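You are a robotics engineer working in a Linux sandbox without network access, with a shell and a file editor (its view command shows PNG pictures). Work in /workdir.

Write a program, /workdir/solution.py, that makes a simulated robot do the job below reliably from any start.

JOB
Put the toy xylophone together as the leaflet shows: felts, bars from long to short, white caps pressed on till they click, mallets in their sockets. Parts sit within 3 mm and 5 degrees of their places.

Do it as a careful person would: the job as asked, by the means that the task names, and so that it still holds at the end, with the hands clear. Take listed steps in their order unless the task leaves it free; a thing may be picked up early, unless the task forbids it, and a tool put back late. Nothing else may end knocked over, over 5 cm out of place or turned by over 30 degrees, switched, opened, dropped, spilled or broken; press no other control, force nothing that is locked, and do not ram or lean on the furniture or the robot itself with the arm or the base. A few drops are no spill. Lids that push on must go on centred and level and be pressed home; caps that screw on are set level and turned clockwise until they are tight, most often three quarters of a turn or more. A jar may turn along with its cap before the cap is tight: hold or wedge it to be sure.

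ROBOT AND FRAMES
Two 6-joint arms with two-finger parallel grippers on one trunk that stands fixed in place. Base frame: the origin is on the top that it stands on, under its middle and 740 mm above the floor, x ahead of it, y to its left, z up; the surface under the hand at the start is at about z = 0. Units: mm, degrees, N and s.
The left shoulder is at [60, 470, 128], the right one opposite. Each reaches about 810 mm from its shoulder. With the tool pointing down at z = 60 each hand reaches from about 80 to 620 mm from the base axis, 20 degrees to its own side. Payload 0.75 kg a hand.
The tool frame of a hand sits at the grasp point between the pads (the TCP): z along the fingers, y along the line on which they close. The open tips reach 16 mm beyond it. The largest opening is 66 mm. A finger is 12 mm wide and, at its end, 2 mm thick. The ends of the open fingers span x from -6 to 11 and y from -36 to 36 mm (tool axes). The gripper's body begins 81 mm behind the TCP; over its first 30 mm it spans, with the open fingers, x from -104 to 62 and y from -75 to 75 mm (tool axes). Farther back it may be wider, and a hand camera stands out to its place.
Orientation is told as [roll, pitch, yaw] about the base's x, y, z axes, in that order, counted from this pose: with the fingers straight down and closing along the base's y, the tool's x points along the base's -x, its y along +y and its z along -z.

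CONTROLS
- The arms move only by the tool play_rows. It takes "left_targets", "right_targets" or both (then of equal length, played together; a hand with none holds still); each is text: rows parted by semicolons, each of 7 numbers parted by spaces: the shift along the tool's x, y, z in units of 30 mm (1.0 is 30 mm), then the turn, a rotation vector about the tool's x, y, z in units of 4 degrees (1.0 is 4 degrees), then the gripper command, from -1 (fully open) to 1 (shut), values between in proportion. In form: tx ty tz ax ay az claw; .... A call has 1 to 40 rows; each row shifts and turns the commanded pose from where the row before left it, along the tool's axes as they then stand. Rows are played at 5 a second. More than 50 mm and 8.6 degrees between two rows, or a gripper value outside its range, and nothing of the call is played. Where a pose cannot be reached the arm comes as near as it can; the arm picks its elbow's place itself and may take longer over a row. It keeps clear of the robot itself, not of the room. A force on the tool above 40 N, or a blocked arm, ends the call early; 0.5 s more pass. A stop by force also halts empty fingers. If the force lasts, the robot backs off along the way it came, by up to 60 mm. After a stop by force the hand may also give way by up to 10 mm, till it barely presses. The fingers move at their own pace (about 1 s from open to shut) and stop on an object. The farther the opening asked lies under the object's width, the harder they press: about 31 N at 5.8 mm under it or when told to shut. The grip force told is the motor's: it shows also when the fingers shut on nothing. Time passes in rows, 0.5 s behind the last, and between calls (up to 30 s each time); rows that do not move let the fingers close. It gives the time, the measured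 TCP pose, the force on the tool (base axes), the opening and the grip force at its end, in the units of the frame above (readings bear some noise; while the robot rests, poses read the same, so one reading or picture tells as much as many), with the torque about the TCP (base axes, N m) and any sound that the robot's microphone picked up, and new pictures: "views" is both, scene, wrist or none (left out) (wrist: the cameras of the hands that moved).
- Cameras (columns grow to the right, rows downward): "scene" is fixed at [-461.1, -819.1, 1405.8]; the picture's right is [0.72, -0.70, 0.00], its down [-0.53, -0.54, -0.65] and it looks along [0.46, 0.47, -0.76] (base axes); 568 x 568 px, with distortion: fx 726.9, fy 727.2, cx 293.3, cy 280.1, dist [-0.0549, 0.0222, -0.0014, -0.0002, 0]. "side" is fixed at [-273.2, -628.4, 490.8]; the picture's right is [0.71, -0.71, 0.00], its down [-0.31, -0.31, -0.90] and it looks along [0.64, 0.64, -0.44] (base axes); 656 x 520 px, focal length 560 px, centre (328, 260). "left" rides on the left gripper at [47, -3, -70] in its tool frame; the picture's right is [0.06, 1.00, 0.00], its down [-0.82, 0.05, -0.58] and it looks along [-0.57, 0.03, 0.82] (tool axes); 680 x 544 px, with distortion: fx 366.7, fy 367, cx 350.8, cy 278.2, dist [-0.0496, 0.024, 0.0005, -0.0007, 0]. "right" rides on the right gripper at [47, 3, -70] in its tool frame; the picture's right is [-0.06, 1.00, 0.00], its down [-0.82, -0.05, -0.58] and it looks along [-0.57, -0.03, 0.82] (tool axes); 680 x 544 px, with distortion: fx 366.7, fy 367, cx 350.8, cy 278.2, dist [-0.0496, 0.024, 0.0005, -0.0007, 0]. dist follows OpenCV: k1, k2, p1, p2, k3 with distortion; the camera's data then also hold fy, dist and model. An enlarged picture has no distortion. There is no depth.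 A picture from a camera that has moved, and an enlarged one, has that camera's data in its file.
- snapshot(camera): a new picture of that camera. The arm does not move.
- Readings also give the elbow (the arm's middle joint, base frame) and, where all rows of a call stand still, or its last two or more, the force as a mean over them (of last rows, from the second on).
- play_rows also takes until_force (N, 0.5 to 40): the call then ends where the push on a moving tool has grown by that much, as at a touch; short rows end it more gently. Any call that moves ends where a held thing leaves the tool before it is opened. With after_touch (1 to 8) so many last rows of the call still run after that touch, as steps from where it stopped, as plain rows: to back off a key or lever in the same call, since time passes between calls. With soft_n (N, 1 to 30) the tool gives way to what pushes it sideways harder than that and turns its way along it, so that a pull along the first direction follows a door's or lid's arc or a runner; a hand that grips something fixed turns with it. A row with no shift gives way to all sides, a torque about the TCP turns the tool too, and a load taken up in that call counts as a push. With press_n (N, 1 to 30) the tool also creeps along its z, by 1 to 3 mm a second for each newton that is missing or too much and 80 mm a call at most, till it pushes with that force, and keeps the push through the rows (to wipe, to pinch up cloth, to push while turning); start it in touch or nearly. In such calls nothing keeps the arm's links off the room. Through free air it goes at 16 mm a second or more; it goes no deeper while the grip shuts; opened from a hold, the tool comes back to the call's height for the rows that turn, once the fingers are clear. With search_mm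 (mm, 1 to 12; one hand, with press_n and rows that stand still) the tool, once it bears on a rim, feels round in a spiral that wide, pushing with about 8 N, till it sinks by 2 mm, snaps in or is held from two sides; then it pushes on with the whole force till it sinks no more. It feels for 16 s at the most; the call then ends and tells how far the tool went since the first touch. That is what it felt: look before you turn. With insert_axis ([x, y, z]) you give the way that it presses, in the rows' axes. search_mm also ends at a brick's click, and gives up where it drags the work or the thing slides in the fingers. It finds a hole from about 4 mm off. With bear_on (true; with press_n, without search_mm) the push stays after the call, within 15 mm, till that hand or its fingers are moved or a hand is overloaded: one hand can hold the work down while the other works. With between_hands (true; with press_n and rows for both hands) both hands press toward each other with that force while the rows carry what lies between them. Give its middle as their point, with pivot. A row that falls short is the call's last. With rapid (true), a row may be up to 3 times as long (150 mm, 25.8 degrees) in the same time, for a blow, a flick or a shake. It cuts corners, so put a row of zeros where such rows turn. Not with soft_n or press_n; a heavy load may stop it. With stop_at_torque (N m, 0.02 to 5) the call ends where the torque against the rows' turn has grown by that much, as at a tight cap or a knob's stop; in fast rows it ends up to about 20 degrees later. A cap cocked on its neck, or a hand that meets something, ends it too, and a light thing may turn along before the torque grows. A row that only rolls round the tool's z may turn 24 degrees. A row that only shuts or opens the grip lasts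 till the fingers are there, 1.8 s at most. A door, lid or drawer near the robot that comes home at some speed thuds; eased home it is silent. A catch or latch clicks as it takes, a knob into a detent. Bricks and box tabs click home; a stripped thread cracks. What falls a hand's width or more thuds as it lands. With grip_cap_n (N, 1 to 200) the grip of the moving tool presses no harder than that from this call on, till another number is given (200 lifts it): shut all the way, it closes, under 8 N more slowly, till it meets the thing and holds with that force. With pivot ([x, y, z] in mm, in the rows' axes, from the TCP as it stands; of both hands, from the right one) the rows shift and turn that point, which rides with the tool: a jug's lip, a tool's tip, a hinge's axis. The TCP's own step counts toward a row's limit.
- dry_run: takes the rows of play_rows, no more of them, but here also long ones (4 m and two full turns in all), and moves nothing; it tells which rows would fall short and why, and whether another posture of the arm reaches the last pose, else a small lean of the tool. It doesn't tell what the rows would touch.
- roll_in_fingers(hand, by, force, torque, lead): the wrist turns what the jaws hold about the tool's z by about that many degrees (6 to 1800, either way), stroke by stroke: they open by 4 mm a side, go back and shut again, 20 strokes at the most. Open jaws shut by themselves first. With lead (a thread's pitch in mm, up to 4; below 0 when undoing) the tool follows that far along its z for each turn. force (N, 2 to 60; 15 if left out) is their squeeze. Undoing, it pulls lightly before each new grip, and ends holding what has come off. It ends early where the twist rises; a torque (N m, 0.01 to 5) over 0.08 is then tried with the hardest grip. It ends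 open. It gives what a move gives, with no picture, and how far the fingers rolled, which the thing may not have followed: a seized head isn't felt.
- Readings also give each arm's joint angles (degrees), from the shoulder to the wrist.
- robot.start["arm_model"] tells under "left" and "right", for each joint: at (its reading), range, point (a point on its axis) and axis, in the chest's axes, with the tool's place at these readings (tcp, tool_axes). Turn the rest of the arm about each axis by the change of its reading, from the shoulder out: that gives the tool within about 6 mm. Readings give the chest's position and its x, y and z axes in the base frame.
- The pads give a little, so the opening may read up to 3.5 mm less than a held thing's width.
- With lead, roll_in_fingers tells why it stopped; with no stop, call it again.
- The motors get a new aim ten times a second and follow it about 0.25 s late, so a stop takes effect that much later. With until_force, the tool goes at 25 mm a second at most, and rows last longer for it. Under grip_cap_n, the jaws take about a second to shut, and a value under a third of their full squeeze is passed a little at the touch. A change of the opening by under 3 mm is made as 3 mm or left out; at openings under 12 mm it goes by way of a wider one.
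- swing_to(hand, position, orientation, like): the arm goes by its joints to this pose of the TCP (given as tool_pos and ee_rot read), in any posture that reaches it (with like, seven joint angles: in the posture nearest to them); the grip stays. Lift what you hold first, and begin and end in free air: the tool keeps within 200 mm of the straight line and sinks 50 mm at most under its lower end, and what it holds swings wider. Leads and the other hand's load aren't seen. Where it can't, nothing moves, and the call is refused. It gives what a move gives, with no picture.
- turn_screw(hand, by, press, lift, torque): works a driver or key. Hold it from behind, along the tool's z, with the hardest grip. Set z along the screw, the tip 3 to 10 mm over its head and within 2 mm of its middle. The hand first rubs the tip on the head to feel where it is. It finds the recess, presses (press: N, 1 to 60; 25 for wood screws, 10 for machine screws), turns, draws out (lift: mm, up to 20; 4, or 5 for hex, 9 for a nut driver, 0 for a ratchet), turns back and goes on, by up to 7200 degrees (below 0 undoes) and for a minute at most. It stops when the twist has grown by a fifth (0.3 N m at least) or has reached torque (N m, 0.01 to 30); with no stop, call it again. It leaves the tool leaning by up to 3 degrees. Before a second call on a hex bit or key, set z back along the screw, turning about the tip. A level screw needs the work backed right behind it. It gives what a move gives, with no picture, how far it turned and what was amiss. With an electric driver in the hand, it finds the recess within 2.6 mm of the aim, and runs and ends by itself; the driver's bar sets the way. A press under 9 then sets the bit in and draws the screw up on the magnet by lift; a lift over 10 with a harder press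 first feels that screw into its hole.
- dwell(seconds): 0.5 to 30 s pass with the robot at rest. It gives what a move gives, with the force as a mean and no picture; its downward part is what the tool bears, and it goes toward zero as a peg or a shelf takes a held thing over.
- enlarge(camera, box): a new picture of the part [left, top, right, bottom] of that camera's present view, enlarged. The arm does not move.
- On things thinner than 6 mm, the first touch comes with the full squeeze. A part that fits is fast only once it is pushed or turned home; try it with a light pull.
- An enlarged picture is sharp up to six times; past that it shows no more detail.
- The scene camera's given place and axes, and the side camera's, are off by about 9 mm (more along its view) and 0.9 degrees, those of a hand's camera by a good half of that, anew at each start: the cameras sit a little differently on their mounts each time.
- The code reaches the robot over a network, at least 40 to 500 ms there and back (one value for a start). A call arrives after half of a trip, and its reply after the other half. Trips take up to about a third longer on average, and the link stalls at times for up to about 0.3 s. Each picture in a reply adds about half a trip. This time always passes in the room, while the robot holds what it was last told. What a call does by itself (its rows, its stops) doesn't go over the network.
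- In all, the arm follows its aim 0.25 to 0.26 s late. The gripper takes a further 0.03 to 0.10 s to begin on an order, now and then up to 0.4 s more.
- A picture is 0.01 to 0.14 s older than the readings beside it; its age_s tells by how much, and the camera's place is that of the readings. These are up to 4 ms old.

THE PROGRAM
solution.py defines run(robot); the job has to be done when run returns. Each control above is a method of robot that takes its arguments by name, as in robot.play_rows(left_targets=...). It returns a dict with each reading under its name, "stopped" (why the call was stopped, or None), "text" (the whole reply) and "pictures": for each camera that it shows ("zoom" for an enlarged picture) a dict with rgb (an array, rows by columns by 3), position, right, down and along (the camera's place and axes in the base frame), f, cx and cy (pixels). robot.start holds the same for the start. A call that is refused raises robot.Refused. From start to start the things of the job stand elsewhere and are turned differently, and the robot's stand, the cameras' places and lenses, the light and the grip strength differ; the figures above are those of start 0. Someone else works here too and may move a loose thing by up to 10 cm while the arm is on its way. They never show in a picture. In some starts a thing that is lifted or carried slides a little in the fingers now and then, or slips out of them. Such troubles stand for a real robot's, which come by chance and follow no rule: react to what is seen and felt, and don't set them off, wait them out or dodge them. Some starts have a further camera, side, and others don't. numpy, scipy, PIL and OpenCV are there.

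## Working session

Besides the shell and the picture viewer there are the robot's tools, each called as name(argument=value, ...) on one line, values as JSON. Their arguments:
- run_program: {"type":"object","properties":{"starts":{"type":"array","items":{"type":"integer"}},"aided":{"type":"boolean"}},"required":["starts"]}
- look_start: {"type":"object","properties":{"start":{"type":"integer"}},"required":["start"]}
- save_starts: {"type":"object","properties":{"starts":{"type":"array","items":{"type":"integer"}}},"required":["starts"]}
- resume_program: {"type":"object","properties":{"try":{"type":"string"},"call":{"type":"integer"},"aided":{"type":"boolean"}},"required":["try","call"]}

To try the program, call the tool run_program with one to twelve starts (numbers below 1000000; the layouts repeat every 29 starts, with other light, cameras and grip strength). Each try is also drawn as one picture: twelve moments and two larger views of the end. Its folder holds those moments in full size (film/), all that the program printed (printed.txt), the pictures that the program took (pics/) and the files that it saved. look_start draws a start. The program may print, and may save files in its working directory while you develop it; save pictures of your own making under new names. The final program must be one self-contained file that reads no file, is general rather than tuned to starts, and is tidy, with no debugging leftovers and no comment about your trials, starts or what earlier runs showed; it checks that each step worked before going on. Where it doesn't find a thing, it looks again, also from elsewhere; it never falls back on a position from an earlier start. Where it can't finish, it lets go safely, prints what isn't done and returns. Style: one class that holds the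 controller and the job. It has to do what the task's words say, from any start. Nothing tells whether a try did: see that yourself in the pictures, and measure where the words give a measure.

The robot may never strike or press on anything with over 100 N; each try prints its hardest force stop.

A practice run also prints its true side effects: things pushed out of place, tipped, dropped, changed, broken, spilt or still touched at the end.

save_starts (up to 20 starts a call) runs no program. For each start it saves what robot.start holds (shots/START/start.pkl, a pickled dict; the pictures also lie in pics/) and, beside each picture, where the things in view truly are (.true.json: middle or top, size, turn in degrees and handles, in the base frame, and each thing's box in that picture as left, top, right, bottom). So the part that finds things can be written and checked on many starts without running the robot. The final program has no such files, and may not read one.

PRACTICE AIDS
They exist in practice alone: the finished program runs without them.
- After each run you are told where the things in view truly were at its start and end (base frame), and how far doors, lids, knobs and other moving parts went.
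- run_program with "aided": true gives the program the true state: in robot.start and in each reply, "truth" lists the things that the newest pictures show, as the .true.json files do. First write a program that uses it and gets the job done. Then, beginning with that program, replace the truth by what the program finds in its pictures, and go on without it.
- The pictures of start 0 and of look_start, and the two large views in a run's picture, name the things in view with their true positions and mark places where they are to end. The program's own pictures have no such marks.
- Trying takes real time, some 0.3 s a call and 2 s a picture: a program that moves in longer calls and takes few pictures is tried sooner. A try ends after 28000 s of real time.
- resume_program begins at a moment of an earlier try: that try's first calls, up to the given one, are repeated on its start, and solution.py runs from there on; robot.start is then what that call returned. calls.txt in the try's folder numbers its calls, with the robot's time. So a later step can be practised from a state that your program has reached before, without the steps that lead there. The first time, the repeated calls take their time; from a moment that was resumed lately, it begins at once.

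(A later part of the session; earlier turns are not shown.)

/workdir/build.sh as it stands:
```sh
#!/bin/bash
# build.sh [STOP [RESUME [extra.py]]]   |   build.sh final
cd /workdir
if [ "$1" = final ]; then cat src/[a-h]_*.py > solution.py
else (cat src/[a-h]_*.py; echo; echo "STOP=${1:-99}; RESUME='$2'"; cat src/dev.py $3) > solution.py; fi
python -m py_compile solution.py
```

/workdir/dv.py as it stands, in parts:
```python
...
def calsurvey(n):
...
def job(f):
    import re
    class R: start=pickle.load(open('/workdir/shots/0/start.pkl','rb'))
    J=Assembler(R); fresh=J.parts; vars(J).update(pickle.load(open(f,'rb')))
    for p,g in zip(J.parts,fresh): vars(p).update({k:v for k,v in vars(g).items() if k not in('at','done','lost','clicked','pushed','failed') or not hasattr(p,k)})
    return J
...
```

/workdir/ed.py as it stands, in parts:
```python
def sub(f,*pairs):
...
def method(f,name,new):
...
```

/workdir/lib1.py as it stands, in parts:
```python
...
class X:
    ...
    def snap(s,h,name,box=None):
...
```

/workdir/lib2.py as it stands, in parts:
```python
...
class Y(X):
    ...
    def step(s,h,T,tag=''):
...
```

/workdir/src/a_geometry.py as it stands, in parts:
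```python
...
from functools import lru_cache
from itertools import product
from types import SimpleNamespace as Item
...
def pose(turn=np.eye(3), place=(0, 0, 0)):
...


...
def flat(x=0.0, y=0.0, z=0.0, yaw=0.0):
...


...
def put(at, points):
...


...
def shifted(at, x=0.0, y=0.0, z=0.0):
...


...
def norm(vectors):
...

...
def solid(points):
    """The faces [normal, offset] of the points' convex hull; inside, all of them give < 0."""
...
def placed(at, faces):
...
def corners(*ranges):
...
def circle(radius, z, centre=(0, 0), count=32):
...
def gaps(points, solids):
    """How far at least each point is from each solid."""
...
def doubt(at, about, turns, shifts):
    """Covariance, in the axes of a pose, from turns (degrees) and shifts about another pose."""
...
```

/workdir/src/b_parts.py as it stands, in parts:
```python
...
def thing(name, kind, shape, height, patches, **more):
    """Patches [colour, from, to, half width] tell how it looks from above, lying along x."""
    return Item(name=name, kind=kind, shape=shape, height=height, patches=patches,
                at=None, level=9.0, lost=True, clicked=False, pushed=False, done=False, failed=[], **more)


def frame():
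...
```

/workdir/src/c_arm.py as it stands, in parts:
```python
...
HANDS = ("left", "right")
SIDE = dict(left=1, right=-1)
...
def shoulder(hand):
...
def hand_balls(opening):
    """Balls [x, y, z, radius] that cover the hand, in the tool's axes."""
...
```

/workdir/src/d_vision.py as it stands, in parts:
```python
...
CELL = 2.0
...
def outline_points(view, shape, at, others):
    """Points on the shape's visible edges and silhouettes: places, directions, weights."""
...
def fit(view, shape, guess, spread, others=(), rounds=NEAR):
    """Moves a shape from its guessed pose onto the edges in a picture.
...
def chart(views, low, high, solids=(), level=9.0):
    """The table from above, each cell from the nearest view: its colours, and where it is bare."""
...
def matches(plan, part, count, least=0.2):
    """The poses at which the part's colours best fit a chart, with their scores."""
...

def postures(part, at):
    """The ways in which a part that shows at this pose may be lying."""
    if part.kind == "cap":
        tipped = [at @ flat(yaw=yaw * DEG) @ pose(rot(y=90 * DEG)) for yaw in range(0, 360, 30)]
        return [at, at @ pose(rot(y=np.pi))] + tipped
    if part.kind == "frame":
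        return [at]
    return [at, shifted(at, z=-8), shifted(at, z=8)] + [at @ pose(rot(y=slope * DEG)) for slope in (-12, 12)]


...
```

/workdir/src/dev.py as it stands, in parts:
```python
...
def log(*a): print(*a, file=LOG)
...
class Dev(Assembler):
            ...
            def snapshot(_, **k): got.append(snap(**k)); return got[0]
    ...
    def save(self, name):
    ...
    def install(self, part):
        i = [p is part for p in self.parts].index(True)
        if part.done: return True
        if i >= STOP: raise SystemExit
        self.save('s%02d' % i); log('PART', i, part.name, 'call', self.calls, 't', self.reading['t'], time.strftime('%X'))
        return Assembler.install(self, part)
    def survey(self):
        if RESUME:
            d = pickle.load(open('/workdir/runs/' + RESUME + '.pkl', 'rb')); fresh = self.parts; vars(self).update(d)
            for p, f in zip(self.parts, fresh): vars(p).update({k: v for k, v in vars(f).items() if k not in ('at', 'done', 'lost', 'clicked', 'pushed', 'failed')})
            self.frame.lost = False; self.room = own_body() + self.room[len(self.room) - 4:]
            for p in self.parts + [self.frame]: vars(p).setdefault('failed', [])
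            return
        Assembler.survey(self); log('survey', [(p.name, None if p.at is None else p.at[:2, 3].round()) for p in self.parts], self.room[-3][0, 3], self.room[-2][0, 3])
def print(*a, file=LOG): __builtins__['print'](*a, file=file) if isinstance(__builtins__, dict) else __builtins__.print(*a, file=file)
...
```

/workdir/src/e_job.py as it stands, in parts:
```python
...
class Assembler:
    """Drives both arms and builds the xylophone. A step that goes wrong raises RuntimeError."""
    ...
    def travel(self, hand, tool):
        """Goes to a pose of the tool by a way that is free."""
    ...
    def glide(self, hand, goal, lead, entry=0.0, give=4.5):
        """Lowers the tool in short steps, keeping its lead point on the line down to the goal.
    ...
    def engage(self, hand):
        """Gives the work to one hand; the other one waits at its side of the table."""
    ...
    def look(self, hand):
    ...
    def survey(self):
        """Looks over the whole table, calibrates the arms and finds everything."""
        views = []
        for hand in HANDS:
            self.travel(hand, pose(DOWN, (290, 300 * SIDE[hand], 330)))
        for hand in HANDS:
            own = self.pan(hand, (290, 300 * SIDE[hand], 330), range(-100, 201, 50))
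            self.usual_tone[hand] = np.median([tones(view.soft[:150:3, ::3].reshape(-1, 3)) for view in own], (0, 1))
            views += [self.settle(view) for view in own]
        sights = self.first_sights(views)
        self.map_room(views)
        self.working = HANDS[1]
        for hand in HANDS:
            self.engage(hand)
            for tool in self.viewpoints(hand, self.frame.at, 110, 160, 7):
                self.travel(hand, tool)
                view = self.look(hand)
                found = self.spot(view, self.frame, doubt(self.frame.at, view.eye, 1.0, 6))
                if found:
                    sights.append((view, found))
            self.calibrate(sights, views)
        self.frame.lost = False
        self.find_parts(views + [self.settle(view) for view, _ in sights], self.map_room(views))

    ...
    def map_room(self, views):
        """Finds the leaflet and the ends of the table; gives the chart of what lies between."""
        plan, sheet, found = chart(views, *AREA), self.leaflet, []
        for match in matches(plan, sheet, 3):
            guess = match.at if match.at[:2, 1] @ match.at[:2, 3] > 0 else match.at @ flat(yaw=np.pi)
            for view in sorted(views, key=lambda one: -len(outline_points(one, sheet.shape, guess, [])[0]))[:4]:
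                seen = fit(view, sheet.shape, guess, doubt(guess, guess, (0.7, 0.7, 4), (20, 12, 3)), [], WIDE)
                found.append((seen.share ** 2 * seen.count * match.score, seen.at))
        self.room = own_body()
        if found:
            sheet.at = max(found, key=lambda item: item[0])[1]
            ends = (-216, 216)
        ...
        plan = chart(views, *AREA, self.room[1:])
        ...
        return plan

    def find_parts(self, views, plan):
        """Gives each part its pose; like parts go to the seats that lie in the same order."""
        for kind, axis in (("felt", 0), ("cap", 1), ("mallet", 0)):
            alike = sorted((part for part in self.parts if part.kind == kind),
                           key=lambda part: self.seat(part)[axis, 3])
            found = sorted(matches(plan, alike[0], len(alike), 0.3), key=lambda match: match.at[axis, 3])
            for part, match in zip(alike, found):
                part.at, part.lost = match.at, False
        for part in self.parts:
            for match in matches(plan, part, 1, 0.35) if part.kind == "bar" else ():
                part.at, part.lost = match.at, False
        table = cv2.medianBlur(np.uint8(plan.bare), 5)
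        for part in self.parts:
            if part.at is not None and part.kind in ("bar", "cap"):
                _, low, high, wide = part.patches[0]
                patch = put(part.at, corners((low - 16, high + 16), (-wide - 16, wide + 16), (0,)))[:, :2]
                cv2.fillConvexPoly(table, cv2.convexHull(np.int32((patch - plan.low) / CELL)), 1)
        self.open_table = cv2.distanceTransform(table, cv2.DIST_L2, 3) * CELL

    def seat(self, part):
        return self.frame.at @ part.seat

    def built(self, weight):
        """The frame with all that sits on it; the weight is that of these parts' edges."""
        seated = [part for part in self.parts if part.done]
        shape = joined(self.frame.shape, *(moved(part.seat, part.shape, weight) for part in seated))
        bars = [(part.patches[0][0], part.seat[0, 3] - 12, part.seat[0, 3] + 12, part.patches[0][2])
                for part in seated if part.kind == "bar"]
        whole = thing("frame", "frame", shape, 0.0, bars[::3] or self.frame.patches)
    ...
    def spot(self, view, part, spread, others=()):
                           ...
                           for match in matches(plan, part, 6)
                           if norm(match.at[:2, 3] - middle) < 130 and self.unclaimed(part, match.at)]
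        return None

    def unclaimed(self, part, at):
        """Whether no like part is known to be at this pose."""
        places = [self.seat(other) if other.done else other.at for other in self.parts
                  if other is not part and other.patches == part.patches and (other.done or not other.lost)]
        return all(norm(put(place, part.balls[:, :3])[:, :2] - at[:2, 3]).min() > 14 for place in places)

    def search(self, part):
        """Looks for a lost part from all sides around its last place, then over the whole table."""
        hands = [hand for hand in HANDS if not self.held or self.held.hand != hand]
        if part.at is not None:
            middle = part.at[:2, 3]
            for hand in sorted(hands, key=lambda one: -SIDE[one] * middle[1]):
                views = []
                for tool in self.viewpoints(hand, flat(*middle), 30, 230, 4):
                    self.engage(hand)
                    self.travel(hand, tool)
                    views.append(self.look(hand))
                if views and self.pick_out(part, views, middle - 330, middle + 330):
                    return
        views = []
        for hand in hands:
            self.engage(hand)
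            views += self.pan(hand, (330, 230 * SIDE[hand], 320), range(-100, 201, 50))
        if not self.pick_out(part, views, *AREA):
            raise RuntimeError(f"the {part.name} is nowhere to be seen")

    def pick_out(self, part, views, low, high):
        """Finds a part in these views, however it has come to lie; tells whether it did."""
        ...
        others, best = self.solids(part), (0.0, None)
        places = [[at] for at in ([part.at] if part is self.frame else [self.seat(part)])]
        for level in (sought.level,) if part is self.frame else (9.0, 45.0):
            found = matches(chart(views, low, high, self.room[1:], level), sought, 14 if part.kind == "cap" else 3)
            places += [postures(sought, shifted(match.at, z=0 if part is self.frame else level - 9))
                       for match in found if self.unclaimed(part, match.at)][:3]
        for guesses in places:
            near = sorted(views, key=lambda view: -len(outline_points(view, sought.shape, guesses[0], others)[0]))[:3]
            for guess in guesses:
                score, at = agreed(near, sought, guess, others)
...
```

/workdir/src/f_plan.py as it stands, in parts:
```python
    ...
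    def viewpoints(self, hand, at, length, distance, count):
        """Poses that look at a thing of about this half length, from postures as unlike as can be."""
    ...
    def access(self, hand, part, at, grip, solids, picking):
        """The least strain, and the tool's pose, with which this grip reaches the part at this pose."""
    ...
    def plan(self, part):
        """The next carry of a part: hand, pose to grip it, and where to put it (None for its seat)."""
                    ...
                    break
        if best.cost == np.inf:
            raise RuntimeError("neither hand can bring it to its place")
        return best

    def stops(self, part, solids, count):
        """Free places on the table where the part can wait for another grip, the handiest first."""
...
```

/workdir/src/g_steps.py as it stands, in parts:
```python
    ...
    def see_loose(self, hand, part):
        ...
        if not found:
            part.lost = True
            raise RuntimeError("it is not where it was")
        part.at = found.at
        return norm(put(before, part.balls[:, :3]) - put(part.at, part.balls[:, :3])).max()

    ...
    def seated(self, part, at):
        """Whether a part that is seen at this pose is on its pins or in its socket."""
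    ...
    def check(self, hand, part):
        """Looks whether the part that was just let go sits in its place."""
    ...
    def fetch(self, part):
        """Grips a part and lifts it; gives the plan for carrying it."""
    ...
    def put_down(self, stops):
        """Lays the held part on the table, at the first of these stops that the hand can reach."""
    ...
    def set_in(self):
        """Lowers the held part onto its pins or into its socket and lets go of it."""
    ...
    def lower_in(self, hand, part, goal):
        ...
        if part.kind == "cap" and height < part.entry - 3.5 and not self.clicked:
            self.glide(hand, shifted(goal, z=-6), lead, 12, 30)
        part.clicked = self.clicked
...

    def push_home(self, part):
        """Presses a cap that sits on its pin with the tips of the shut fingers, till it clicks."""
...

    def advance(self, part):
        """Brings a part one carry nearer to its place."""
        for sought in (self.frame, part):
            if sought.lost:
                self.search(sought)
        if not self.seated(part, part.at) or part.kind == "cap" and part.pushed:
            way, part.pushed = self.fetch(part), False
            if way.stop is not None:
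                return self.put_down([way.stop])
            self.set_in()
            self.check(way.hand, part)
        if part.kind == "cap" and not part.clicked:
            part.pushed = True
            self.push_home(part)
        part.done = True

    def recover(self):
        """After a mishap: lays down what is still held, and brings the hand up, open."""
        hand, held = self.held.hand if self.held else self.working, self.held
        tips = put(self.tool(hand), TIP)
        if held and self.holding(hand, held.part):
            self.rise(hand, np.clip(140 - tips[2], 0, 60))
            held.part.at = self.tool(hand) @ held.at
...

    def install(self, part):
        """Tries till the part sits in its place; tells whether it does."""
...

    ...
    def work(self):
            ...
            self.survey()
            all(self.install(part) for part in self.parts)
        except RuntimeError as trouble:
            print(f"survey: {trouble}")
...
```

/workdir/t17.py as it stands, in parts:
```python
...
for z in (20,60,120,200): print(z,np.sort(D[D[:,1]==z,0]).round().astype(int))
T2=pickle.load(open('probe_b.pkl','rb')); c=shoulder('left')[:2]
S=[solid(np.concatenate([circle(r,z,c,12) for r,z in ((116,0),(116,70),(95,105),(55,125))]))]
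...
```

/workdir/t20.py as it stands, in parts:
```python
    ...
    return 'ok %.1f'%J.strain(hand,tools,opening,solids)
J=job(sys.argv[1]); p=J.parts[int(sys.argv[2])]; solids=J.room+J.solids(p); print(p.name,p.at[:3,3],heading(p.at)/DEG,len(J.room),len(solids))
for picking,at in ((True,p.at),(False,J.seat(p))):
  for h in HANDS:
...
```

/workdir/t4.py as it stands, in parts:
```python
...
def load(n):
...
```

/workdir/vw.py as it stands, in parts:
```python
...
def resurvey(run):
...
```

```bash
cd /workdir && cat > m3.py <<'E'
from ed import *
method('e_', 'find_parts', '''    def find_parts(self, views, plan):
        """Gives each part its pose; like parts go to the seats that lie in the same order."""
        for part in self.parts:
            for match in matches(plan, part, 1, 0.35) if part.kind == "bar" else ():
                part.at, part.lost = match.at, False
        for kind, axis in (("felt", 0), ("mallet", 0), ("cap", 1)):
            alike = [part for part in self.parts if part.kind == kind]
            found = matches(plan, alike[0], len(alike), 0.3)
            if kind == "cap":
                found = true_caps(views, alike[0], matches(plan, alike[0], 20), self.solids())[:len(alike)]
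            for part, match in zip(sorted(alike, key=lambda part: self.seat(part)[axis, 3]),
                                   sorted(found, key=lambda match: match.at[axis, 3])):
                part.at, part.lost = match.at, match.score < 0.45 and kind == "cap"
        table = cv2.medianBlur(np.uint8(plan.bare), 7)

        def paint(part, at, border, bare):
            _, low, high, wide = part.patches[0]
            patch = put(at, corners((low - border, high + border), (-wide - border, wide + border), (0,)))[:, :2]
            cv2.fillConvexPoly(table, cv2.convexHull(np.int32((patch - plan.low) / CELL)), bare)

        for part in self.parts:
            if not part.lost and part.kind in ("bar", "cap"):
                paint(part, part.at, 16, 1)
        for part in self.parts:
            if part.kind == "bar":
                paint(part, self.seat(part), 12, 0)
        self.open_table = cv2.distanceTransform(table, cv2.DIST_L2, 3) * CELL
''')
sub('d_', '''def postures(''', '''def best_views(views, part, at, others):
    """The three views that show most of a part's outline at this pose."""
    return sorted(views, key=lambda view: -len(outline_points(view, part.shape, at, others)[0]))[:3]


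def true_caps(views, part, found, others):
    """Scores white spots by how well they have a cap's outline; gives them with the best first."""
    for match in found:
        spread = doubt(match.at, match.at, 1, (5, 5, 1))
        match.score *= np.mean([fit(view, part.shape, match.at, spread, others).share
                                for view in best_views(views, part, match.at, others)])
    return sorted(found, key=lambda match: -match.score)


def postures(''')
sub('e_', '''            near = sorted(views, key=lambda view: -len(outline_points(view, sought.shape, guesses[0], others)[0]))[:3]
''', '''            near = best_views(views, sought, guesses[0], others)
''', '''            for view in sorted(views, key=lambda one: -len(outline_points(one, sheet.shape, guess, [])[0]))[:4]:''', '''            for view in best_views(views, sheet, guess, []):''',
'''            found = matches(chart(views, low, high, self.room[1:], level), sought, 14 if part.kind == "cap" else 3)
''', '''            plan = chart(views, middle - 300, middle + 300, self.room[1:], level)
            found = matches(plan, sought, 20 if part.kind == "cap" else 3)
            if part.kind == "cap":
                found = true_caps(views, part, [match for match in found if self.unclaimed(part, match.at)], others)
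''', 'def pick_out(self, part, views, low, high):', 'def pick_out(self, part, views, middle):',
'places = [[at] for at in ([part.at] if part is self.frame else [self.seat(part)])]', 'places = [[part.at if part is self.frame else self.seat(part)]]')
method('e_', 'search', '''    def search(self, part):
        """Looks for a lost part from all sides around its last place, then ever farther from there."""
        hands = [hand for hand in HANDS if not self.held or self.held.hand != hand]
        last = (self.frame.at if part.at is None else part.at)[:2, 3]
        regions = sorted(np.array(list(product((130, 380, 620), (-380, -130, 130, 420)))), key=lambda xy: norm(xy - last))
        for index, middle in enumerate([last] + regions):
            for hand in sorted(hands, key=lambda one: -SIDE[one] * middle[1]):
                views = []
                for tool in self.viewpoints(hand, flat(*middle), 30, 230, 3 if index else 4):
                    self.engage(hand)
                    self.travel(hand, tool)
                    views.append(self.look(hand))
                if views and self.pick_out(part, views, middle):
                    return
                if views and index:
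                    break
        raise RuntimeError(f"the {part.name} is nowhere to be seen")
''')
method('e_', 'unclaimed', '''    def unclaimed(self, part, at):
        """Whether no like part is known to be at this pose, nor has the part twice been missed there."""
        places = [self.seat(other) if other.done else other.at for other in self.parts
                  if other is not part and other.patches == part.patches and (other.done or not other.lost)]
        return (all(norm(put(place, part.balls[:, :3])[:, :2] - at[:2, 3]).min() > 14 for place in places)
                and sum(norm(place[:2, 3] - at[:2, 3]) < 14 for place in part.missed) < 2)
''')
sub('b_', 'failed=[]', 'failed=[], missed=[]')
sub('g_', '''            part.lost = True
            raise RuntimeError("it is not where it was")''', '''            part.lost = True
            part.missed.append(before)
            raise RuntimeError("it is not where it was")''')
sub('f_', '''        if best.cost == np.inf:
''', '''        if best.cost == np.inf:
            part.lost = True
''', '''    def stops(self''', '''    def crowded(self, part):
        """Whether bars that go on before a loose part would overhang the fingers' way to it."""
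        before = [other for other in self.parts[:self.parts.index(part)] if other.kind == "bar"]
        solids = [placed(self.seat(other), faces) for other in before for faces in other.shape.solids]
        return bool(before) and not part.lost and gaps(np.array([(*part.at[:2, 3], 40)]), solids).min() < part.width + 16

    def stops(self''')
method('g_', 'advance', '''    def advance(self, part):
        """Brings a part one carry nearer to its place; tells whether it is home."""
        if not self.seated(part, part.at) or part.pushed:
            way, part.pushed = self.fetch(part), False
            if way.stop is not None:
                self.put_down([way.stop])
                return False
            self.set_in()
            self.check(way.hand, part)
        if part.kind == "cap" and not part.clicked:
            self.push_home(part)
        part.done = True
        return True

    def make_room(self, part):
        """Moves a part away from the frame if it lies too close; tells whether it now lies well."""
        if not self.crowded(part):
            return True
        self.fetch(part)
        self.put_down(self.stops(part, self.room + self.solids(), 600))
        return False
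''')
method('g_', 'install', '''    def persist(self, step, part):
        """Repeats a step on a part, recovering from mishaps, till it is done; tells whether it is."""
        troubles = 0
        for _ in range(24):
            try:
                self.way = None
                if troubles:
                    self.recover()
                for sought in (self.frame, part):
                    if sought.lost:
                        self.search(sought)
                if step(part):
                    return True
                troubles = 0
            except RuntimeError as trouble:
                print(f"{part.name}: {trouble}")
                part.failed += [self.way] * bool(self.way)
                troubles += 1
                if troubles > 7:
                    break
        return False
''')
sub('g_', '''            all(self.install(part) for part in self.parts)
''', '''            steps = [(self.make_room, part) for part in self.parts if self.crowded(part)]
            steps += [(self.advance, part) for part in self.parts]
            all(self.persist(step, part) for step, part in steps)
''')
sub('dev', '''    def advance(self, part):
        try: Assembler.advance(self, part)
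        except RuntimeError as e: log('TROUBLE', part.name, 'call', self.calls, 'pic', self.pics, e); self.save('t%04d' % self.calls); raise
''', '''    def guarded(self, f, part):
        try: return f(self, part)
        except RuntimeError as e: log('TROUBLE', part.name, 'call', self.calls, 'pic', self.pics, e); self.save('t%04d' % self.calls); raise
    def advance(self, part): return self.guarded(Assembler.advance, part)
    def search(self, part): return self.guarded(Assembler.search, part)
    def make_room(self, part): log('  make_room', part.name); return self.guarded(Assembler.make_room, part)
''', 'def install(self, part):', 'def persist(self, step, part):', "self.save('s%02d' % i); log('PART'", "self.save(('s%02d' if step == self.advance else 'm%02d') % i); log('PART'", 'Assembler.install(self, part)', 'Assembler.persist(self, step, part)',
"'pushed', 'failed')", "'pushed', 'failed', 'missed')", "vars(p).setdefault('failed', [])", "vars(p).setdefault('failed', []); vars(p).setdefault('missed', [])",
"log('survey', [(p.name, None if p.at is None else p.at[:2, 3].round())", "self.save('sur'); log('survey', [(p.name, 'LOST' * p.lost, None if p.at is None else p.at[:2, 3].round())")
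E
python m3.py; sed -i "s/'pushed','failed')/'pushed','failed','missed')/" dv.py; grep -n "class Item\|Item =" src/a_geometry.py; sed -n '/PART 17 /,/PART 18 /p' runs/024_start12/log.txt | grep -v -E "^      (xy)|fit |play_rows" | cut -c1-150; sed -n '/PART 10 /,/PART 11 /p' runs/024_start12/log.txt | grep -v -E "^      (xy)|fit |play_rows" | cut -c1-150 | tail -n 13
```

```text
PART 17 cap 8 call 996 t 1234.7 18:41:03
  plan cap 8 left cost 4.1 lean 30 at [494. 224.   7.] stop None
   glide left [490.1 234.   18.5] entry 0 end 0.3 miss [-1.6 -0.7] ang [-0.22  0.11 -0.34] q [ -19.    26.1  100.3  -37.9   43.9 -100.8]
      z  [20.4 15.   9.1  5.3  3.3  0.3]
      lag [-3.4 -2.9 -2.8 -2.9 -2.8 -3.8]
      Fz [3.4 5.  4.3 3.7 4.9 3.6]
   glide left [297.7 -74.7  66.2] entry 9 end 8.8 miss [ 0.3 -1.8] ang [-0.53 -0.11  0.15] q [ -63.9   33.1   75.7  -11.    43.5 -161.4]
      z  [34.2 28.4 22.5 17.  13.7 10.2  9.1  9.2  9.   8.8  8.8]
      lag [-4.7 -4.5 -4.4 -4.5 -4.6 -6.1 -5.2 -3.1 -1.3  0.5 -4.6]
      Fz [4.9 4.7 3.3 4.3 4.4 3.5 5.1 6.4 7.8 7.8 3.4]
   glide left [300.6 -73.5  66.2] entry 9 end 0.7 miss [0.2 0.3] ang [ 0.01 -0.08  0.07] q [ -63.4   33.1   75.7  -11.1   44.2 -160.9]
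      z  [36.2 29.5 24.8 18.1 14.3 11.   8.7  8.   4.9  4.4  2.5  1.   1.   0.6  0.6  0.7]
      lag [-4.7 -5.5 -4.1 -4.9 -5.  -6.2 -6.5 -5.2 -6.3 -4.8 -4.7 -4.  -3.  -2.4 -1.4 -6.1]
      Fz [ 4.4  3.5  4.8  4.3  5.   3.7  3.1  3.7  2.9  4.5  3.9  4.4  6.  10.4 11.1  3.5]
   glide left [300.6 -73.5  60.2] entry 12 end 1.9 miss [ 0.3 -0.5] ang [-0.37 -0.2  -0.1 ] q [ -63.4   33.6   76.6  -11.7   42.5 -160. ]
      z  [6.8 6.8 6.8 6.7 6.5 5.9 5.6 5.1 4.3 4.1 3.1 1.8 1.9 1.9 1.9 1.8 1.9]
      lag [-3.9 -1.9  0.1  2.2  4.   5.7  7.8  9.9 11.9 14.6 16.4 17.6 19.5 21.4 23.3 25.1 -6.1]
      Fz [ 5.7  6.8  9.1 11.7 13.  14.9 15.2 15.4 16.6 17.2 17.7 19.5 19.  20.4 20.8 21.2 -0.3]
  check cap 8 True False
  push_home cap 8
   glide right [304.4 -83.8  72. ] entry 14 end 2.6 miss [0. 0.] ang [ 0.09  0.01 -0.23] q [56.6 22.5 86.   3.5 71.3 77.4]
      z  [31.9 25.9 23.7 20.4 17.4 14.8 13.3 11.4  8.9  6.6  4.1  3.   2.8  2.8  2.8  2.8  2.7  2.7  2.7  2.6  2.6  2.6]
      lag [-4.8 -4.7 -2.2 -1.6 -2.1 -2.7 -2.2 -2.1 -2.6 -2.8 -2.4 -0.6  1.6  3.9  6.2  8.5 10.8 13.  15.3 17.5 19.8 -2.2]
      Fz [ 4.3  3.8  5.2  4.3  4.4  4.4  4.2  4.9  4.3  3.5  3.4  6.7 13.4 16.6 17.6 19.4 23.2 24.9 28.4 31.3 34.9  4.1]
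TROUBLE cap 8 call 1100 pic 111 it does not click
cap 8: it does not click
  recover False 65.9 [303.6 -84.9 135.7]
  plan cap 8 right cost 2.1 lean 0 at [301.  -81.7  53.1] stop None
   glide right [301.7 -84.1  69.9] entry 0 end -0.5 miss [-0.5  0.1] ang [-0.01  0.1   0.1 ] q [ 58.1  22.8  88.8   0.6  67.6 125. ]
      z  [21.  16.2 10.   5.6  3.4  1.5 -0.5]
      lag [-3.  -1.9 -2.1 -2.4 -2.4 -2.3 -2.8]
      Fz [4.6 5.  4.8 4.  4.5 3.5 4.5]
   glide right [300.7 -85.8  68.2] entry 9 end 1.6 miss [-0.6  0.6] ang [ 0.42 -0.09 -0.06] q [ 56.6  21.4  89.4   4.4  67.6 152. ]
      z  [23.7 17.6 13.5 13.2 13.1 10.9 10.6  9.4  7.8  5.7  4.   2.5  2.4  1.9  1.6]
      lag [-7.9 -8.2 -8.8 -7.1 -5.2 -5.4 -3.7 -2.9 -2.5 -2.6 -2.3 -1.8  0.3  1.9 -4. ]
      Fz [ 1.9  1.3  0.6  2.6  2.1  2.2  2.5  4.4  3.9  3.8  4.3  4.9  6.5 11.8  3.2]
   glide right [300.7 -85.8  62.2] entry 12 end -1.8 miss [0.  0.8] ang [ 0.53 -0.18 -0.19] q [ 56.6  22.   90.1   4.4  66.1 152.1]
      z  [ 7.7  7.6  7.6  7.4  7.   5.9  4.4  1.8 -1.8]
      lag [ 1.4  3.3  5.3  7.1  8.8  9.7 10.6 10.9  9.2]
      Fz [ 6.5  9.6 12.1 15.2 18.2 19.1 18.6 19.2 18.8]
  check cap 8 True False
  push_home cap 8
   EXTRA 1170 {'heard': 'snap'}
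   glide right [297.5 -81.1  71.6] entry 14 end 3.2 miss [-0.5 -0.1] ang [ 0.09  0.09 -0.2 ] q [  57.7   22.3   86.5    3.2   71.2 -101.2]
      z  [34.6 29.5 23.4 19.9 17.7 15.5 13.5 10.6  8.9  7.3  5.   4.8  4.5  4.1  2.4  3.2]
      lag [-3.  -2.1 -2.2 -2.  -1.8 -2.1 -2.1 -3.  -2.7 -2.2 -1.8  1.2  4.   6.6  7.7 -1. ]
      Fz [ 4.8  4.1  4.9  4.2  4.1  4.3  4.7  3.5  3.8  4.5  5.1 13.4 15.6 17.5 18.8  4.4]
PART 18 mallet 1 call 1174 t 1452.3 18:49:56
      Fz [3.4 5.  4.8 4.4 4.1 4.4 4.1 3.5 3.  4.2 4.6 6. ]
   glide left [243.4 175.9  63. ] entry 12 end 0.1 miss [ 0.1 -0.2] ang [-0.16 -0.13 -0.12] q [ -57.2    4.7  115.8   -1.1   59.5 -115.5]
      z  [5.5 4.8 3.3 1.3 0.1]
      lag [1.8 3.7 5.  5.5 5.6]
      Fz [13.3 17.5 17.7 18.1 18.4]
  check cap 1 True False
  push_home cap 1
   EXTRA 629 {'heard': 'snap'}
   glide left [244.2 175.2  72.4] entry 14 end 2.5 miss [0.1 0.2] ang [-0.07 -0.02 -0.1 ] q [ -58.     3.9  113.1    0.6   64.2 -102. ]
      z  [35.9 29.8 24.1 20.2 17.5 15.2 13.3 11.   9.6  7.3  4.8  4.   3.5  2.5  2.5]
      lag [-0.9 -1.1 -0.8 -0.7 -0.9 -1.2 -1.1 -1.4 -0.8 -1.1 -0.9  1.4  3.7  5.3 -0.9]
      Fz [ 4.6  4.   3.7  4.4  4.2  3.6  4.7  3.7  3.6  4.4  4.6  9.6 15.7 18.6  3.9]
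PART 11 cap 2 call 633 t 798.3 18:20:47
```

```bash
cd /workdir && grep -n "Item" src/a_geometry.py; sed -n '/PART 17 /,/TROUBLE/p' runs/024_start12/log.txt | grep -E "play_rows|fit 11[01]|fit 109" | cut -c1-150; cat > x1.py <<'E'

def run(robot):
    r = robot.snapshot(camera='left')
    for t in r['truth']:
        if 'cap' in t['name'] and t['centre'][2] > 30: print(t, file=sys.stdout)
E
./build.sh 99 '' x1.py
```

```text
10:from types import SimpleNamespace as Item
94:    return Item(edges=edges, rounds=[], solids=[])
99:    return Item(edges=np.concatenate([shape.edges for shape in shapes]),
106:    return Item(edges=np.c_[put(at, edges[:, :3]), put(at, edges[:, 3:6]), edges[:, 6] * weight],
127:    return Item(edges=np.zeros((0, 7)), rounds=[(fine, 1.0)], solids=[solid(np.concatenate(core))])
   1002 play_rows claw 0.09 w 30.0 F [-0.3, 0.7, 3.9] [478.  281.2  99.4]
   1011 play_rows claw 1.00 w 12.7 F [-2.7, 0.9, 1.8] [488.8 233.4  18.7]
   fit 109 part  3 share 0.78 n 49 d [ 0.1 -0.1  0. ] [-2.8 -1.6 -0.2] sd [1.45 0.78 0.7  0.16 0.15 0.69]
   fit 109 part  4 share 0.79 n 50 d [ 0.3 -0.3  0.1] [-2.8 -1.6 -0.5] sd [5.7  2.1  1.48 0.23 0.5  0.88]
   fit 109 frame 3 share 0.73 n 467 d [0.  0.3 0. ] [ 0.2 -0.1  0.3] sd [0.14 0.14 0.05 0.09 0.16 0.32]
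   fit 109 frame 1 share 0.76 n 325 d [-0.  -0.1 -0. ] [-0.2 -0.1  0.3] sd [0.15 0.15 0.08 0.12 0.2  0.45]
   1064 play_rows claw 0.30 w 22.8 F [-3.4, 5.1, 1.6] [298.9 -73.1  61.5]
   1068 play_rows claw -1.00 w 65.9 F [3.7, -6.9, -2.8] [299.  -72.1 142.4]
   fit 110 frame 3 share 0.71 n 621 d [-0.1  0.4 -0.2] [-2.1 -0.1  0.3] sd [0.14 0.11 0.05 0.07 0.14 0.16]
   fit 110 frame 1 share 0.75 n 302 d [ 0.1 -0.1 -0. ] [-0.1 -0.   0. ] sd [0.16 0.14 0.07 0.1  0.18 0.32]
   fit 110 part  3 share 0.86 n 55 d [-0.1 -0.1 -0. ] [-1.4  2.   0.1] sd [1.5  1.5  1.5  0.22 0.22 1.65]
   fit 111 frame 3 share 0.66 n 500 d [0.1 0.7 0.2] [ 0.6 -0.2  0.8] sd [0.14 0.11 0.06 0.07 0.18 0.23]
   fit 111 frame 1 share 0.71 n 272 d [ 0.  -0.1 -0. ] [-0.2 -0.1 -0.1] sd [0.16 0.15 0.1  0.17 0.24 0.45]
   1075 play_rows claw 1.00 w 0.0 F [-4.5, -8.1, -1.9] [304.2 -80.7 114. ]
   1100 play_rows claw -1.00 w 65.9 F [3.5, 5.2, -3.4] [303.6 -84.9 135.7]
```

resume_program(try="024_start12", call=1069, aided=true)

```text
start 12: the program ran to its end; ended at 1321 s after 1 calls; force stops 0; side effects: none; picture: runs/025_start12/film.png
truly, at the start (base frame, mm): xylophone frame middle [312.0, 40.0, 28.0], turned -79.0 degrees; felt strip middle [455.0, 51.0, 13.0], turned -93.0 degrees; felt strip middle [503.0, 48.0, 13.0], turned -93.0 degrees; red xylophone bar middle [72.0, -145.0, 5.0], turned 70.0 degrees; orange xylophone bar middle [329.0, 339.0, 5.0], turned -65.0 degrees; yellow xylophone bar middle [412.0, -245.0, 5.0], turned -91.0 degrees; green xylophone bar middle [108.0, 245.0, 5.0], turned 27.0 degrees; teal xylophone bar middle [591.0, 453.0, 5.0], turned 140.0 degrees; blue xylophone bar middle [165.0, -311.0, 5.0], turned -21.0 degrees; purple xylophone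 bar middle [355.0, 489.0, 5.0], turned -148.0 degrees; pink xylophone bar middle [250.0, -226.0, 5.0], turned -7.0 degrees; wooden mallet middle [462.0, -244.0, 15.0], turned -176.0 degrees; wooden mallet middle [507.0, -241.0, 15.0], turned 4.0 degrees; pin cap middle [74.0, 341.0, 7.0], turned -147.0 degrees; pin cap middle [642.0, 274.0, 7.0], turned -63.0 degrees; pin cap middle [459.0, 371.0, 7.0], turned 55.0 degrees
truly, at the end (base frame, mm): xylophone frame middle [310.0, 44.0, 28.0], turned -80.0 degrees; felt strip middle [268.0, 50.0, 33.0], turned -76.0 degrees; felt strip middle [349.0, 64.0, 33.0], turned -83.0 degrees; red xylophone bar middle [286.0, 187.0, 40.0], turned 10.0 degrees; orange xylophone bar middle [291.0, 151.0, 40.0], turned 10.0 degrees; yellow xylophone bar middle [298.0, 112.0, 40.0], turned -170.0 degrees; green xylophone bar middle [305.0, 76.0, 40.0], turned 10.0 degrees; teal xylophone bar middle [311.0, 39.0, 40.0], turned -170.0 degrees; blue xylophone bar middle [318.0, 1.0, 40.0], turned -170.0 degrees; purple xylophone bar middle [326.0, -37.0, 40.0], turned -170.0 degrees; pink xylophone bar middle [332.0, -74.0, 40.0], turned -169.0 degrees; wooden mallet middle [462.0, -244.0, 15.0], turned -176.0 degrees; wooden mallet middle [507.0, -241.0, 15.0], turned 4.0 degrees; pin cap middle [272.0, 32.0, 53.0], turned 107.0 degrees; pin cap middle [290.0, -42.0, 53.0], turned -103.0 degrees; pin cap middle [264.0, 69.0, 53.0], turned 38.0 degrees
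{'name': 'pin cap', 'centre': [272.0, 32.0, 53.0], 'size': [14.0, 14.0, 14.0], 'yaw': 107.0, 'tilt': 0, 'foot_top_z': [46.0, 60.0]}
{'name': 'pin cap', 'centre': [290.0, -42.0, 53.0], 'size': [14.0, 14.0, 14.0], 'yaw': -103.0, 'tilt': 0, 'foot_top_z': [46.0, 60.0]}
{'name': 'pin cap', 'centre': [264.0, 69.0, 53.0], 'size': [14.0, 14.0, 14.0], 'yaw': 38.0, 'tilt': 0, 'foot_top_z': [46.0, 60.0]}
```

```bash
cd /workdir && python vw.py 3 3 024_start12:109:250,120,420,290 024_start12:110:250,110,420,280 024_start12:111:250,110,420,280
```

```text
(no output)
```

View /workdir/v/m.png

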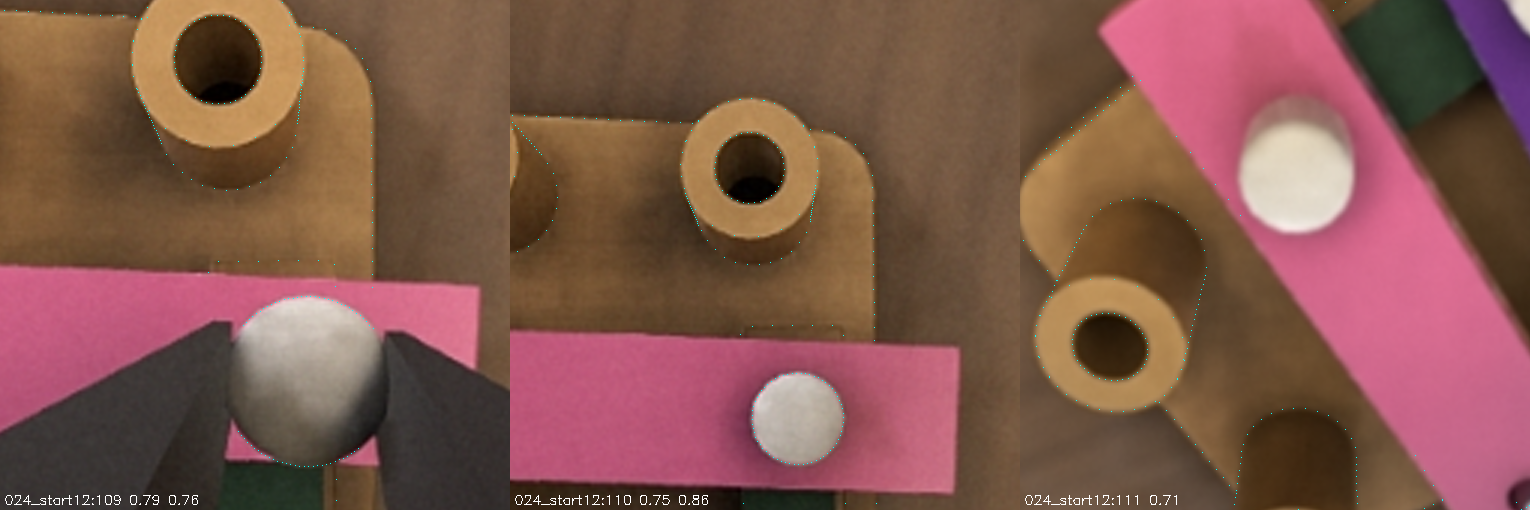

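```bash
cd /workdir && cat > t22.py <<'E'
import re,glob,numpy as np,sys
for f in sorted(sum([glob.glob(f'runs/{a}_start*/log.txt') for a in sys.argv[1:]],[])):
    t=open(f).read(); out=[]
    for m in re.finditer(r"(EXTRA[^\n]*snap[^\n]*\n)?   glide \w+ [^\n]*entry (12|14) end (\S+)[^\n]*\n +z +\[([^\]]*)\]\n +lag \[([^\]]*)\]\n.*\n +Fz \[([^\]]*)\]",t):
        lag=np.array(m[5].split(),float); F=np.array(m[6].split(),float)
        out.append('%s%s%s/%.0f/%.0f'%('P' if m[2]=='14' else '','+' if m[1] else 'x',m[3],lag.max()-lag[-1],F.max()))
    if out: print(f[5:-8],' '.join(out))
E
python t22.py 019 024; cat t10.py
```

```text
019_start8 +5.8/10/15 +4.6/18/20 +2.5/18/21 +5.1/6/17 +-0.0/12/21 +4.2/3/13 +5.6/7/19 x0.2/0/20 P+3.5/9/19
024_start11 +4.6/4/17 +5.2/6/20 +4.4/7/19 +4.4/10/20 +5.1/4/13 +4.5/16/24 +5.6/14/19 +5.1/21/20
024_start12 x0.1/0/18 P+2.5/6/19 x0.1/0/20 P+2.4/8/20 x-2.5/2/21 P+1.9/11/21 +3.9/4/14 +2.0/14/20 +5.5/9/16 x1.4/30/22 P+2.3/14/22 x1.9/31/21 Px2.6/22/35 x-1.8/2/19 P+3.2/9/19
024_start14 +4.5/6/19 +4.3/6/19 +4.8/8/20 +4.9/11/20 +5.2/5/14 +6.2/9/14
024_start26 +5.3/12/23 +6.9/21/19 +5.4/18/21 +4.1/17/23 +4.8/8/18 +4.3/10/23 +5.0/3/15 +4.6/4/17
024_start3 +3.8/8/22 +4.1/8/22 +4.0/9/21 +4.2/3/14 +3.7/9/19 +5.3/8/14 +5.0/15/18 +5.3/12/13
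import sys
from dv import *
exec(open('src/e_job.py').read()+open('src/f_plan.py').read())
class R: start=pickle.load(open('shots/0/start.pkl','rb'))
for n in map(int,sys.argv[1:]):
    A,at=calsurvey(n); J=Assembler(R); J.frame.at=at; t=time.time(); p=J.map_room(A); J.find_parts(A,p)
    print(n,'walls',J.room[-3][0,3],J.room[-2][0,3],'missing',[q.name for q in J.parts if q.at is None],'%.0fs'%(time.time()-t)); msg=''; t=time.time()
    cv2.imwrite(f'v/open{n}.png',np.where((J.open_table==0)[...,None],show(p)//2+np.uint8([0,0,100]),show(p))[::-1])
    for q in J.parts:
        try:
            b=J.plan(q); msg+=' %s%s%.0f/%.0f'%(q.kind[0],b.hand[0].upper(),b.cost,np.arccos(-b.tool[2,2])/DEG)
            if b.stop is not None:
                q.at=b.stop; b=J.plan(q); msg+='>%s%.0f'%(b.hand[0].upper(),b.cost)+'!'*(b.stop is not None)
        except RuntimeError as e: msg+=' '+q.kind[0]+'FAIL'
        q.done=True
    print('  ',msg,'%.0fs'%(time.time()-t))
```

```bash
cd /workdir && python - <<'E'
from ed import *
sub('g_','self.glide(hand, shifted(goal, z=-6), lead, 12, 30)','self.glide(hand, shifted(goal, z=-4.5), lead, 12, 22)')
sub('f_','before = [other for other in self.parts[:self.parts.index(part)] if other.kind == "bar"]','before = [other for other in takewhile(lambda one: one is not part, self.parts) if other.kind == "bar"]')
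sub('a_','from itertools import product','from itertools import product, takewhile')
E
cat > t10.py <<'E'
import sys
from vw import *
class R: start=pickle.load(open('shots/0/start.pkl','rb'))
for n in sys.argv[1:]:
    t=time.time(); J=Assembler(R)
    if n.isdigit(): A,at=calsurvey(int(n)); J.frame.at=at; p=J.map_room(A)
    else: K,A=resurvey(n); J.frame.at=K.frame.at; p=J.map_room(A[:14])
    J.find_parts(A,p)
    print(n,'walls',J.room[-3][0,3],J.room[-2][0,3],'lost',[(q.name,q.at is not None and q.at[:2,3]) for q in J.parts if q.lost],'%.0fs'%(time.time()-t)); msg=''; t=time.time()
    for q in J.parts:
        if J.crowded(q):
            try:
                b=J.plan(q); S=J.room+J.solids(q); s=next(s for s in J.stops(q,S,600) if J.access(b.hand,q,s,b.grip,S,False)[1] is not None); msg+=' room:%s%s%.0f%s>%s'%(q.kind[0],b.hand[0].upper(),b.cost,q.at[:2,3].round(),s[:2,3].round()); q.at=s
            except RuntimeError: msg+=' room:FAIL'
    for q in J.parts:
        try:
            b=J.plan(q); msg+=' %s%s%.0f'%(q.kind[0],b.hand[0].upper(),b.cost)
            if b.stop is not None:
                q.at=b.stop; b=J.plan(q); msg+='>%s%.0f'%(b.hand[0].upper(),b.cost)+'!'*(b.stop is not None)
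        except RuntimeError as e: msg+=' '+q.kind[0]+'FAIL'
        q.done=True
    print('  ',msg,'%.0fs'%(time.time()-t))
E
export OMP_NUM_THREADS=1 OPENBLAS_NUM_THREADS=1; (python t10.py 018_start0 019_start1 019_start8 024_start{2,3,11} 5 > o1.txt 2>&1 &  python t10.py 024_start{12,14,26} 16 20 24 > o2.txt 2>&1; wait); cat o1.txt o2.txt
```

```text
018_start0 walls 688.0 574.0 lost [] 18s
    fR8 fR13 bR11>L3 bL3 bR12 bL3 bL4 bR4 bL12 bR3 cL2 cL3 cL3 cL3 cL6 cL5 cL4 cL6 mR8 mR8 5s
019_start1 walls 734.0 622.0 lost [] 16s
    room:cL4[452. 206.]>[204.  -4.] fL7 fL10 bR17>L3 bL4 bL4 bL3 bL4 bR4 bL10 bR3 cL2 cL2 cL2 cL2 cL3 cL3 cR2 cL5 mR8 mR8 10s
019_start8 walls 684.0 714.0 lost [] 17s
    fL7 fL5 bR2 bL5 bR11 bL3 bL3 bL13 bL3 bR11>L3 cL5 cL4 cL3 cL2 cL2 cL2 cL3 cL2 mR21>L10 mR19>L10 5s
024_start2 walls 656.0 570.0 lost [] 16s
    fL7 fL6 bR12>L4 bL3 bR6 bL4 bL5 bR7 bFAIL bR3 cL2 cL2 cL2 cL2 cL3 cL4 cL5 cL6 mR8 mR9 9s
024_start3 walls 728.0 622.0 lost [] 13s
    fL6 fL6 bR11>L2 bL4 bR13>L4 bL4 bL7 bR4 bR3 bR3 cL2 cL2 cL2 cL2 cL2 cL3 cL4 cL6 mR8 mR8 5s
024_start11 walls 728.0 620.0 lost [('cap 6', array([706., 326.])), ('cap 7', array([666., 290.]))] 13s
    fL7 fL9 bR9>L1 bL3 bR14>L3 bL4 bL4 bR4 bL6 bR3 cL2 cL2 cL2 cL5 cL2 cL8 cL7 cL5 mR8 mR8 4s
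5 walls 694.0 624.0 lost [] 12s
    fL6 fL7 bR10>L1 bL4 bR12>L3 bL3 bL4 bR4 bL7 bR3 cL2 cL2 cL2 cL3 cL3 cL3 cL3 cL5 mR8 mR8 4s
024_start12 walls 686.0 618.0 lost [('cap 8', array([ 310., -540.]))] 18s
    fL7 fL10 bL4 bL3 bR11>L3 bL4 bL4 bR5 bL11 bR3 cL2 cL2 cL2 cL2 cL7 cL3 cL4 cFAIL mR8 mR8 6s
024_start14 walls 680.0 574.0 lost [('cap 2', array([658., 362.]))] 15s
    room:bR2[168.  26.]>[161.  24.] room:cR8[368.  74.]>[124.  39.] fL6 fL8 bR13>L2 bL3 bR8 bL17 bL4 bR3 bR5 bR3 cL2 cL7 cL3 cL2 cL3 cL3 cL5 cR3 mR8 mR8 9s
024_start26 walls 724.0 622.0 lost [] 17s
    fR10 fL7 bR1 bL6 bR3 bL4 bL4 bR14>L3 bL3 bR13>L4 cR4 cL4 cL3 cL3 cL2 cL2 cL2 cL2 mR21>L9 mR11 7s
16 walls 684.0 714.0 lost [('cap 1', array([484., 524.])), ('cap 8', array([ 290., -408.]))] 15s
    room:cL3[428. 306.]>[176.   3.] room:cL3[416. 142.]>[204.  -4.] fL6 fL6 bL1 bL3 bR13>L4 bL10 bL3 bL8 bL3 bR5 cL2 cL4 cL2 cL4 cL2 cL3 cL2 cR3 mR8 mR8 5s
20 walls 642.0 574.0 lost [] 10s
    fL6 fL5 bR12>L2 bL3 bR13>L4 bL4 bL4 bR9 bL7 bR3 cL2 cL3 cL3 cL2 cL4 cL3 cL4 cR7 mR8 mR8 5s
24 walls 676.0 584.0 lost [('cap 3', array([526., 360.])), ('cap 4', array([558., 322.]))] 12s
    fR6 fR9 bR11>L2 bL4 bR11 bL4 bL4 bR5 bL11 bR3 cL2 cFAIL cL2 cL3 cL3 cL3 cL4 cL6 mR8 mR8 4s
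```

```bash
cd /workdir && cat >> t20.py <<'E'
E
python - <<'E'
s=open('/workdir/t20.py').read()
s=s.replace("J=job(sys.argv[1]);","""if sys.argv[1].isdigit():
    class R: start=pickle.load(open('shots/0/start.pkl','rb'))
    J=Assembler(R); A,at=calsurvey(int(sys.argv[1])); J.frame.at=at; J.find_parts(A,J.map_room(A))
else: J=job(sys.argv[1])
for q in J.parts[:int(sys.argv[2])]: q.done=True
""").replace("\n p=J.parts","\np=J.parts").replace("((True,p.at),(False,J.seat(p)))","((True,p.at),)")
open('/workdir/t20.py','w').write(s)
E
python t20.py runs/024_start2/s00.pkl 8; python t20.py 24 11; python - <<'E'
from dv import *
import re
H=hand_balls(36); c=shoulder('left')[:2]; T2=pickle.load(open('probe_b.pkl','rb'))
def cl(T,S): return (gaps(put(T,H[:,:3]),S)-H[:,3:]).min()
for sec in (((106,0),(122,25),(122,72),(62,165)),((100,0),(100,15),(118,45),(118,75),(62,140)),((90,0),(112,40),(116,72),(62,135))):
    S=[solid(np.concatenate([circle(r,z,c,12) for r,z in sec]))]; print(np.percentile([cl(T,S) for T in T2 if T[2,3]<30],[0,10,50,80,90,95,100]))
E
```

```text
purple bar [100. 330.   5.] 42.0 9 51
True left hit3(0) -0,hit3(0) -54 | hit3(0) -5,hit3(0) -49 | hit7(0) -14,hit3(0) -45 | hit7(0) -50,hit7(0) -69 | hit7(0) -71,hit7(0) -73 | hit7(0) -52,hit7(0) -70 | hit7(0) -16,hit3(0) -46 | hit3(0) -8,hit3(0) -52 | hit3(0) -4,hit3(0) -58
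True right far | far | far | far | far | far | far | far | far
cap 2 [166. 412.   7.] 0.0 9 49
True left lean | hit3(0) -9,hit3(0) -10,limit | hit3(0) -9,hit3(0) -11,limit | hit3(0) -29,hit3(0) -31,limit | hit3(0) -31,hit3(0) -33,limit | hit3(0) -13,hit3(0) -15,limit | hit3(0) -1,hit3(0) -2,limit | hit3(0) -2,hit3(1) -2,limit | lean
True right lean | far | far | far | far | far | far | far | lean
[-43.68 -25.96 -13.24  -7.17  -4.18   0.37  20.21]
[-34.2  -17.88  -9.03  -2.78  -0.36   5.43  22.61]
[-30.93 -14.64  -5.91   0.09   2.25   8.78  26.  ]
```

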